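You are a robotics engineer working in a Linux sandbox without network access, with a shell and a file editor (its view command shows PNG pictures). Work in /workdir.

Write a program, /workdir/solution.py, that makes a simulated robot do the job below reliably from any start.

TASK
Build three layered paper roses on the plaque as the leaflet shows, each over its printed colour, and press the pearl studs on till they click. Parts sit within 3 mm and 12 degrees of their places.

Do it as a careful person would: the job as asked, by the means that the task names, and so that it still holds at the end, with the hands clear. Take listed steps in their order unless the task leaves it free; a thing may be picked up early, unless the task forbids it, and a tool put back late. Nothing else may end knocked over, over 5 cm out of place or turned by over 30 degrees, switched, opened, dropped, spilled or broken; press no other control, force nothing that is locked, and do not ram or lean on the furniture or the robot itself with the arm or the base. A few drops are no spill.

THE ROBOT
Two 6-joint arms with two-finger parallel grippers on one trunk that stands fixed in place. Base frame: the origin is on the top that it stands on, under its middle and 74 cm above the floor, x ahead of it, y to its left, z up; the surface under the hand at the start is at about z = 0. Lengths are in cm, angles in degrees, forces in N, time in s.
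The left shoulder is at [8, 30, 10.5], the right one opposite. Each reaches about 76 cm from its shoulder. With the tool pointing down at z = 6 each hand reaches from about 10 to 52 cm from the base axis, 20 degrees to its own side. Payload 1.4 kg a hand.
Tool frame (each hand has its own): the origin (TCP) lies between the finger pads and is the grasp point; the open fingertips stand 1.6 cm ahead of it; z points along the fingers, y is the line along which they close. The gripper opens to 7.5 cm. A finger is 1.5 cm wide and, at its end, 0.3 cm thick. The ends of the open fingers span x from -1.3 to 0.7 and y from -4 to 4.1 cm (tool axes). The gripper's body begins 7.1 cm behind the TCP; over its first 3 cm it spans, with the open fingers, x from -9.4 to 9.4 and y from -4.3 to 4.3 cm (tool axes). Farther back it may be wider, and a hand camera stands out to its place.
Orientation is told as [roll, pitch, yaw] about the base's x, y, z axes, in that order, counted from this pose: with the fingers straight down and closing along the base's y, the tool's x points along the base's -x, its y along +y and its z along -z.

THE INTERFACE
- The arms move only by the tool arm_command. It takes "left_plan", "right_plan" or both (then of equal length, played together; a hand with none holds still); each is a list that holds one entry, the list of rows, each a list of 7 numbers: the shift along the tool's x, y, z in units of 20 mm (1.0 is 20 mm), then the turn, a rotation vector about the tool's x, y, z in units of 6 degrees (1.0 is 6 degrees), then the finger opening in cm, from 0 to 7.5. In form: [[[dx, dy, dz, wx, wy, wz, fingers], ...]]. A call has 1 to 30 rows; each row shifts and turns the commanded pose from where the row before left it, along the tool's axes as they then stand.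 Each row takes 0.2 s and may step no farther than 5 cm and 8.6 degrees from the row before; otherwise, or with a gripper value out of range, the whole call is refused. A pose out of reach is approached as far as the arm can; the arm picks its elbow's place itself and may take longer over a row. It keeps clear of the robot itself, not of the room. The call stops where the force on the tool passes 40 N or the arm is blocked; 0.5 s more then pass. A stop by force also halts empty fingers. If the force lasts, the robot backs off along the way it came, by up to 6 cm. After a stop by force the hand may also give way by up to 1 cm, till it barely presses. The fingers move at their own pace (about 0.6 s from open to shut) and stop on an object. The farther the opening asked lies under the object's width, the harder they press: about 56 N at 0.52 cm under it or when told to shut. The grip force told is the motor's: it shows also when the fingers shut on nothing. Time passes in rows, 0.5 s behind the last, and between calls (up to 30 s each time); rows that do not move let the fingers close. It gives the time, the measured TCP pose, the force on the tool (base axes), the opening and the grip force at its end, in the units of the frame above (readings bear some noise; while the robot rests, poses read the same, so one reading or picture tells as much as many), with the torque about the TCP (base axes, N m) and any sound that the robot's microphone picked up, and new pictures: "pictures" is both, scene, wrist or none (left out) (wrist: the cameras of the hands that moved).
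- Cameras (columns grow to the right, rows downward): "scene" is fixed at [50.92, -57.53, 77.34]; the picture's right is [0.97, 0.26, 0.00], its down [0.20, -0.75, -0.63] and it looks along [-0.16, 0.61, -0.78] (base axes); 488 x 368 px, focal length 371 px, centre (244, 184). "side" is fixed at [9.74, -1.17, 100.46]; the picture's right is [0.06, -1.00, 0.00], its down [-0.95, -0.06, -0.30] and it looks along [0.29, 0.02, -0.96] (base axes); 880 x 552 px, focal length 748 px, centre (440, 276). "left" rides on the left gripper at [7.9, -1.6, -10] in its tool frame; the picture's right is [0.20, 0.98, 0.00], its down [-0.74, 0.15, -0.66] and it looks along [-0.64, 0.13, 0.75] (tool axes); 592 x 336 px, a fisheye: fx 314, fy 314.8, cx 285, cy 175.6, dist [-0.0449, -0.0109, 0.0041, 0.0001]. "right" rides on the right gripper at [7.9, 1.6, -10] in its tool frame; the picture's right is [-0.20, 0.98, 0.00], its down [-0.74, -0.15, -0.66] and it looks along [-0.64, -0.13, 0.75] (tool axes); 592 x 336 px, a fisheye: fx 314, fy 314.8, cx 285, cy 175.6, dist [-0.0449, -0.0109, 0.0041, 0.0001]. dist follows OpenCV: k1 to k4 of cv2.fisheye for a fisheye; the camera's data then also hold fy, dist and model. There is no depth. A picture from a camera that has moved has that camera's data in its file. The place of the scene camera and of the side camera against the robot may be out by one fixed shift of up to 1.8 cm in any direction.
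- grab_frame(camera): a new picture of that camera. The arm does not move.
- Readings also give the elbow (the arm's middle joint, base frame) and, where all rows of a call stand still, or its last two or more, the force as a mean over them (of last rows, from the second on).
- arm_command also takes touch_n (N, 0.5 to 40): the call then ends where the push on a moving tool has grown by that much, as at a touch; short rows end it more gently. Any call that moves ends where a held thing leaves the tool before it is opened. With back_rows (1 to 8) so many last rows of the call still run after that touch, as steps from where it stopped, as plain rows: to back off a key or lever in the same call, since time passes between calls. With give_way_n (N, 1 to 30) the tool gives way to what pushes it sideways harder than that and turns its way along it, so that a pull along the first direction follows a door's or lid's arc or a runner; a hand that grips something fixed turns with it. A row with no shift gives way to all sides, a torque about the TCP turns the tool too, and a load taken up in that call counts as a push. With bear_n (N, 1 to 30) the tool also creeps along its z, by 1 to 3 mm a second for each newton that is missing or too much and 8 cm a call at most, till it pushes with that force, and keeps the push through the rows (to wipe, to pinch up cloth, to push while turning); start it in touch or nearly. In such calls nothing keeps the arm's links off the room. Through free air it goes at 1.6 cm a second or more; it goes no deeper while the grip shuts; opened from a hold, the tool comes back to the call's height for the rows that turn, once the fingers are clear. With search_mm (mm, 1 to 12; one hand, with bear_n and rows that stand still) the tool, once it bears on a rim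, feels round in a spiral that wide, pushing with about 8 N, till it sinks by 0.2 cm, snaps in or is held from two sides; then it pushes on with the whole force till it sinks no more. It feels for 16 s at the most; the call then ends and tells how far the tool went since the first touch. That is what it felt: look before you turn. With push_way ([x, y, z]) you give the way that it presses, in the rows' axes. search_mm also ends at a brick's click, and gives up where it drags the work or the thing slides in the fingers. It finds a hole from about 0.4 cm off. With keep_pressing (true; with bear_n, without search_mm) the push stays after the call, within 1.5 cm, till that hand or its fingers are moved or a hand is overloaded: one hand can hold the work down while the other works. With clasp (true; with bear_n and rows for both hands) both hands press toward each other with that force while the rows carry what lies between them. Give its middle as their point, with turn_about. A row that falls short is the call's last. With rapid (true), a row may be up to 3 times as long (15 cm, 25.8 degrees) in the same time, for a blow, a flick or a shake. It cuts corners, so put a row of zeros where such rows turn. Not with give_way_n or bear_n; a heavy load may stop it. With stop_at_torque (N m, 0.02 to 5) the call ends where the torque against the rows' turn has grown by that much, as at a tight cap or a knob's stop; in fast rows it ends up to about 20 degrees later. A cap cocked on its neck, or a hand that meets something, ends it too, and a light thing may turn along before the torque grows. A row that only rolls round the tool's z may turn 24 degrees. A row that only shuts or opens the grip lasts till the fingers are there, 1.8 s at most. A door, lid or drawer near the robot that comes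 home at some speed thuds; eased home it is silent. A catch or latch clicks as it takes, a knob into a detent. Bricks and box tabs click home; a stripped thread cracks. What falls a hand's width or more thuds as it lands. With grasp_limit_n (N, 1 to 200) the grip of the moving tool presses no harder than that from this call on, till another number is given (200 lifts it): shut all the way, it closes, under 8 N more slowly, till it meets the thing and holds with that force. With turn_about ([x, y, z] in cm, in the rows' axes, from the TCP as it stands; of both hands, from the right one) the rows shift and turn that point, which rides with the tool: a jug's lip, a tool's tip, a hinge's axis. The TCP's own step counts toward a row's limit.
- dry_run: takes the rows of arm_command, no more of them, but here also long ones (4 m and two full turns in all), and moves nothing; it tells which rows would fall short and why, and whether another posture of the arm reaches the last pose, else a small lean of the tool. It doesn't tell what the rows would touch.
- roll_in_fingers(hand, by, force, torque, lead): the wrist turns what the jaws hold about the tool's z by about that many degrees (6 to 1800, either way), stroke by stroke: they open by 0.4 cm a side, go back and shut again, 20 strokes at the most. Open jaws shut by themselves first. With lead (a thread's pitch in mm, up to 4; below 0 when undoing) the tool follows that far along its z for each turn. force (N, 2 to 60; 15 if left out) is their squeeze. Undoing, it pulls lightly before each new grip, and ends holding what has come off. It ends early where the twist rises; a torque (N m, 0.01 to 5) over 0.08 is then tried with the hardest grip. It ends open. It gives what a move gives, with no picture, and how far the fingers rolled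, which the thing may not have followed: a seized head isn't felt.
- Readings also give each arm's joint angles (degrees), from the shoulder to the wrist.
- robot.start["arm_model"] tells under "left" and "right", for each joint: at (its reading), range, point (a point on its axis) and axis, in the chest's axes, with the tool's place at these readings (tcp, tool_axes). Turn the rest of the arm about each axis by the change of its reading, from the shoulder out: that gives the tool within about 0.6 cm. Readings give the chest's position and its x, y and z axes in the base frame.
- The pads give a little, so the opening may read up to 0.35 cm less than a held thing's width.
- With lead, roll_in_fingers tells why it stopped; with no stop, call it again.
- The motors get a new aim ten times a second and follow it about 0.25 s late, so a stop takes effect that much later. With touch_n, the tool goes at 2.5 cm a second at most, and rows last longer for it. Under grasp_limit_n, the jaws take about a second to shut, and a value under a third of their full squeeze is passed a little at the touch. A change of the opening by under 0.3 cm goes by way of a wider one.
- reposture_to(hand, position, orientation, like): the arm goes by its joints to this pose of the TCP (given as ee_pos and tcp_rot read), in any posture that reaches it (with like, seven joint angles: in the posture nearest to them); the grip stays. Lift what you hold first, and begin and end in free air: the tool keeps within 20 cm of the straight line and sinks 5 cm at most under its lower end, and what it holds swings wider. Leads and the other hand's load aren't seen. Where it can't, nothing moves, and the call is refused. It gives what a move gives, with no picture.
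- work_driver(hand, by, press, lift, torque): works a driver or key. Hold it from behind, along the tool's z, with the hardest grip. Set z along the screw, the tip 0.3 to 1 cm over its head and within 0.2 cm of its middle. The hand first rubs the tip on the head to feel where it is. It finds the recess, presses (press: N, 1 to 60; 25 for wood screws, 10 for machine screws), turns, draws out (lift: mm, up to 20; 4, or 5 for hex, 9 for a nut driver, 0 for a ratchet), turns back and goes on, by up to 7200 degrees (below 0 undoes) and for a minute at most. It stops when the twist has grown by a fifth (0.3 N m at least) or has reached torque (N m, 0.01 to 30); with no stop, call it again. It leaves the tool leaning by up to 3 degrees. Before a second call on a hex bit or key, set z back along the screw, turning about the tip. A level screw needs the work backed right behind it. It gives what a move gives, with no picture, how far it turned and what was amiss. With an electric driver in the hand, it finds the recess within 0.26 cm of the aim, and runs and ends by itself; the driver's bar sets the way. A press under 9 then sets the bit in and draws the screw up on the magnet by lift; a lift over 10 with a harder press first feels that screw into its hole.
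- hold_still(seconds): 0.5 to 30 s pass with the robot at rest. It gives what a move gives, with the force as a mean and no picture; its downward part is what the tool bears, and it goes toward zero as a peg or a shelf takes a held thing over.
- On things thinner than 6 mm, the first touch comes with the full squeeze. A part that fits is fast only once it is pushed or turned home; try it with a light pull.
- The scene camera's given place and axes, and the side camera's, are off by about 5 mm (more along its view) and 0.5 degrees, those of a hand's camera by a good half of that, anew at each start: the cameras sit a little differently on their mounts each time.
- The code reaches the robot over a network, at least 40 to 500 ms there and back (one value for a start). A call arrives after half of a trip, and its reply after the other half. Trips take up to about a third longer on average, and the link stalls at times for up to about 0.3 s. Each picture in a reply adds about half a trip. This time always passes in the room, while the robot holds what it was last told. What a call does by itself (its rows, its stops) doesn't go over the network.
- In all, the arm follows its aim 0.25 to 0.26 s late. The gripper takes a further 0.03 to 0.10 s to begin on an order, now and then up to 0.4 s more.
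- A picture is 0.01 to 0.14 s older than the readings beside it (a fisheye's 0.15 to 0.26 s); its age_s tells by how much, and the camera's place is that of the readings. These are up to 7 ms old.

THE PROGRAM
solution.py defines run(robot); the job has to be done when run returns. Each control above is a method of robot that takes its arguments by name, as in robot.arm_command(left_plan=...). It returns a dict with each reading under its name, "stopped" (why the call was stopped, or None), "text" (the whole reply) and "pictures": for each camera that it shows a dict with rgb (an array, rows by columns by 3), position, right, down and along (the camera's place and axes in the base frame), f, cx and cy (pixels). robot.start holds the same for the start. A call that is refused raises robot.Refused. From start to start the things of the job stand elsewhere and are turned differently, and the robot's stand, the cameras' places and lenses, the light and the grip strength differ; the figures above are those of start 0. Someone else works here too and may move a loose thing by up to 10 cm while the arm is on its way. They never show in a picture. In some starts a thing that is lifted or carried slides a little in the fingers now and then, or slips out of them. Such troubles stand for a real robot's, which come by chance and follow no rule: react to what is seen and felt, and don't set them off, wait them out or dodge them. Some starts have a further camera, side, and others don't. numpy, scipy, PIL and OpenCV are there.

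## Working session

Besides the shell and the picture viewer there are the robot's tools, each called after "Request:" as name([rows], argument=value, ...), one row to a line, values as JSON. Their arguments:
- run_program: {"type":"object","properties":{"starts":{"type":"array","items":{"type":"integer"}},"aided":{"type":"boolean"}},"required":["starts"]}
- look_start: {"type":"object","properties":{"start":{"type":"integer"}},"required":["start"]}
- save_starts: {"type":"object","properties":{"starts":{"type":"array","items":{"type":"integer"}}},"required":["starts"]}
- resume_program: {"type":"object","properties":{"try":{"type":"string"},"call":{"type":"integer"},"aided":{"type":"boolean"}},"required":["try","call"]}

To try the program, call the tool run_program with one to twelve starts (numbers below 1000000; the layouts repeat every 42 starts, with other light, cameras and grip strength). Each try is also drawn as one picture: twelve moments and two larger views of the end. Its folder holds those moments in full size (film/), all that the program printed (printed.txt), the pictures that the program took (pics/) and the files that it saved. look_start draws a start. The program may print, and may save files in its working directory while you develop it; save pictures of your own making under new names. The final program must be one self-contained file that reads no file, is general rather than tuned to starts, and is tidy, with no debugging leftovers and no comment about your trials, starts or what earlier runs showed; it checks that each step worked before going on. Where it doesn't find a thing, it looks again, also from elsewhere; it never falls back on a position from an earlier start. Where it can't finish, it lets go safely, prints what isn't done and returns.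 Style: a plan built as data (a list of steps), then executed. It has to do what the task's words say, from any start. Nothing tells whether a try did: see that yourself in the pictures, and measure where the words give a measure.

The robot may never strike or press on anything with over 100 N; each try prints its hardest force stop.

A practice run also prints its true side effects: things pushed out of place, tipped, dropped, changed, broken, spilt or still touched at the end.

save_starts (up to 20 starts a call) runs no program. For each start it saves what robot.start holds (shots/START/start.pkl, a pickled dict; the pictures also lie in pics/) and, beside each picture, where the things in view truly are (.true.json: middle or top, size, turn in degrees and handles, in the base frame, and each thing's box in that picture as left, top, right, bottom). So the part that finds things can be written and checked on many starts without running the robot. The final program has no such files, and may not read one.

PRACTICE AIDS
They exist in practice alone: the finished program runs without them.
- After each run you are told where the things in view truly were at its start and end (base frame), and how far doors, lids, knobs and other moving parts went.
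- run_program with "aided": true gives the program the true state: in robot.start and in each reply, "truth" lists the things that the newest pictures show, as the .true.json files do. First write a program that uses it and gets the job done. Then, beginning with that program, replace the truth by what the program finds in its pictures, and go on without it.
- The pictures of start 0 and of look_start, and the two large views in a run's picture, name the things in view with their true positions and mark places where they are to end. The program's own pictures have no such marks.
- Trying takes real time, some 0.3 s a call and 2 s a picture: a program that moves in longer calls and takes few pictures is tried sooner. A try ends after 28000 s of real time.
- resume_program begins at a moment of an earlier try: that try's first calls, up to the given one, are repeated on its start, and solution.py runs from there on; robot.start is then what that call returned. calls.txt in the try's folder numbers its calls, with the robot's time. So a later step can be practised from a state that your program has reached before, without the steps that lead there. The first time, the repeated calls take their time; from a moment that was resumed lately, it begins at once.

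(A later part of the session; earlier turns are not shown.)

View /workdir/tmp/m.png

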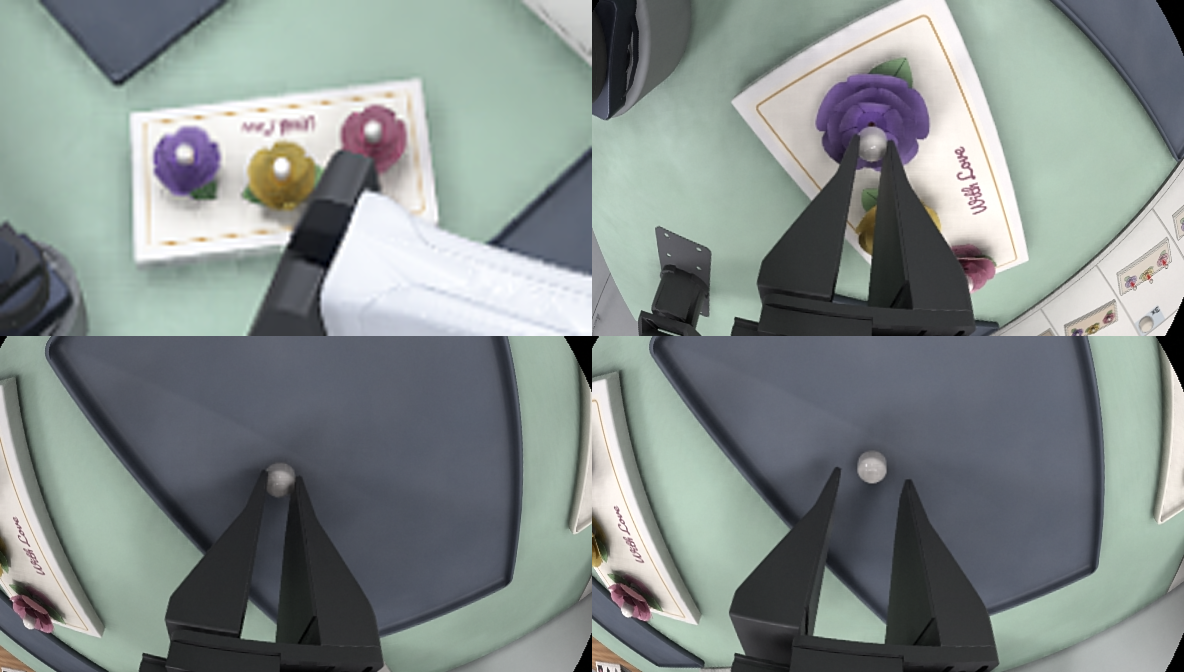

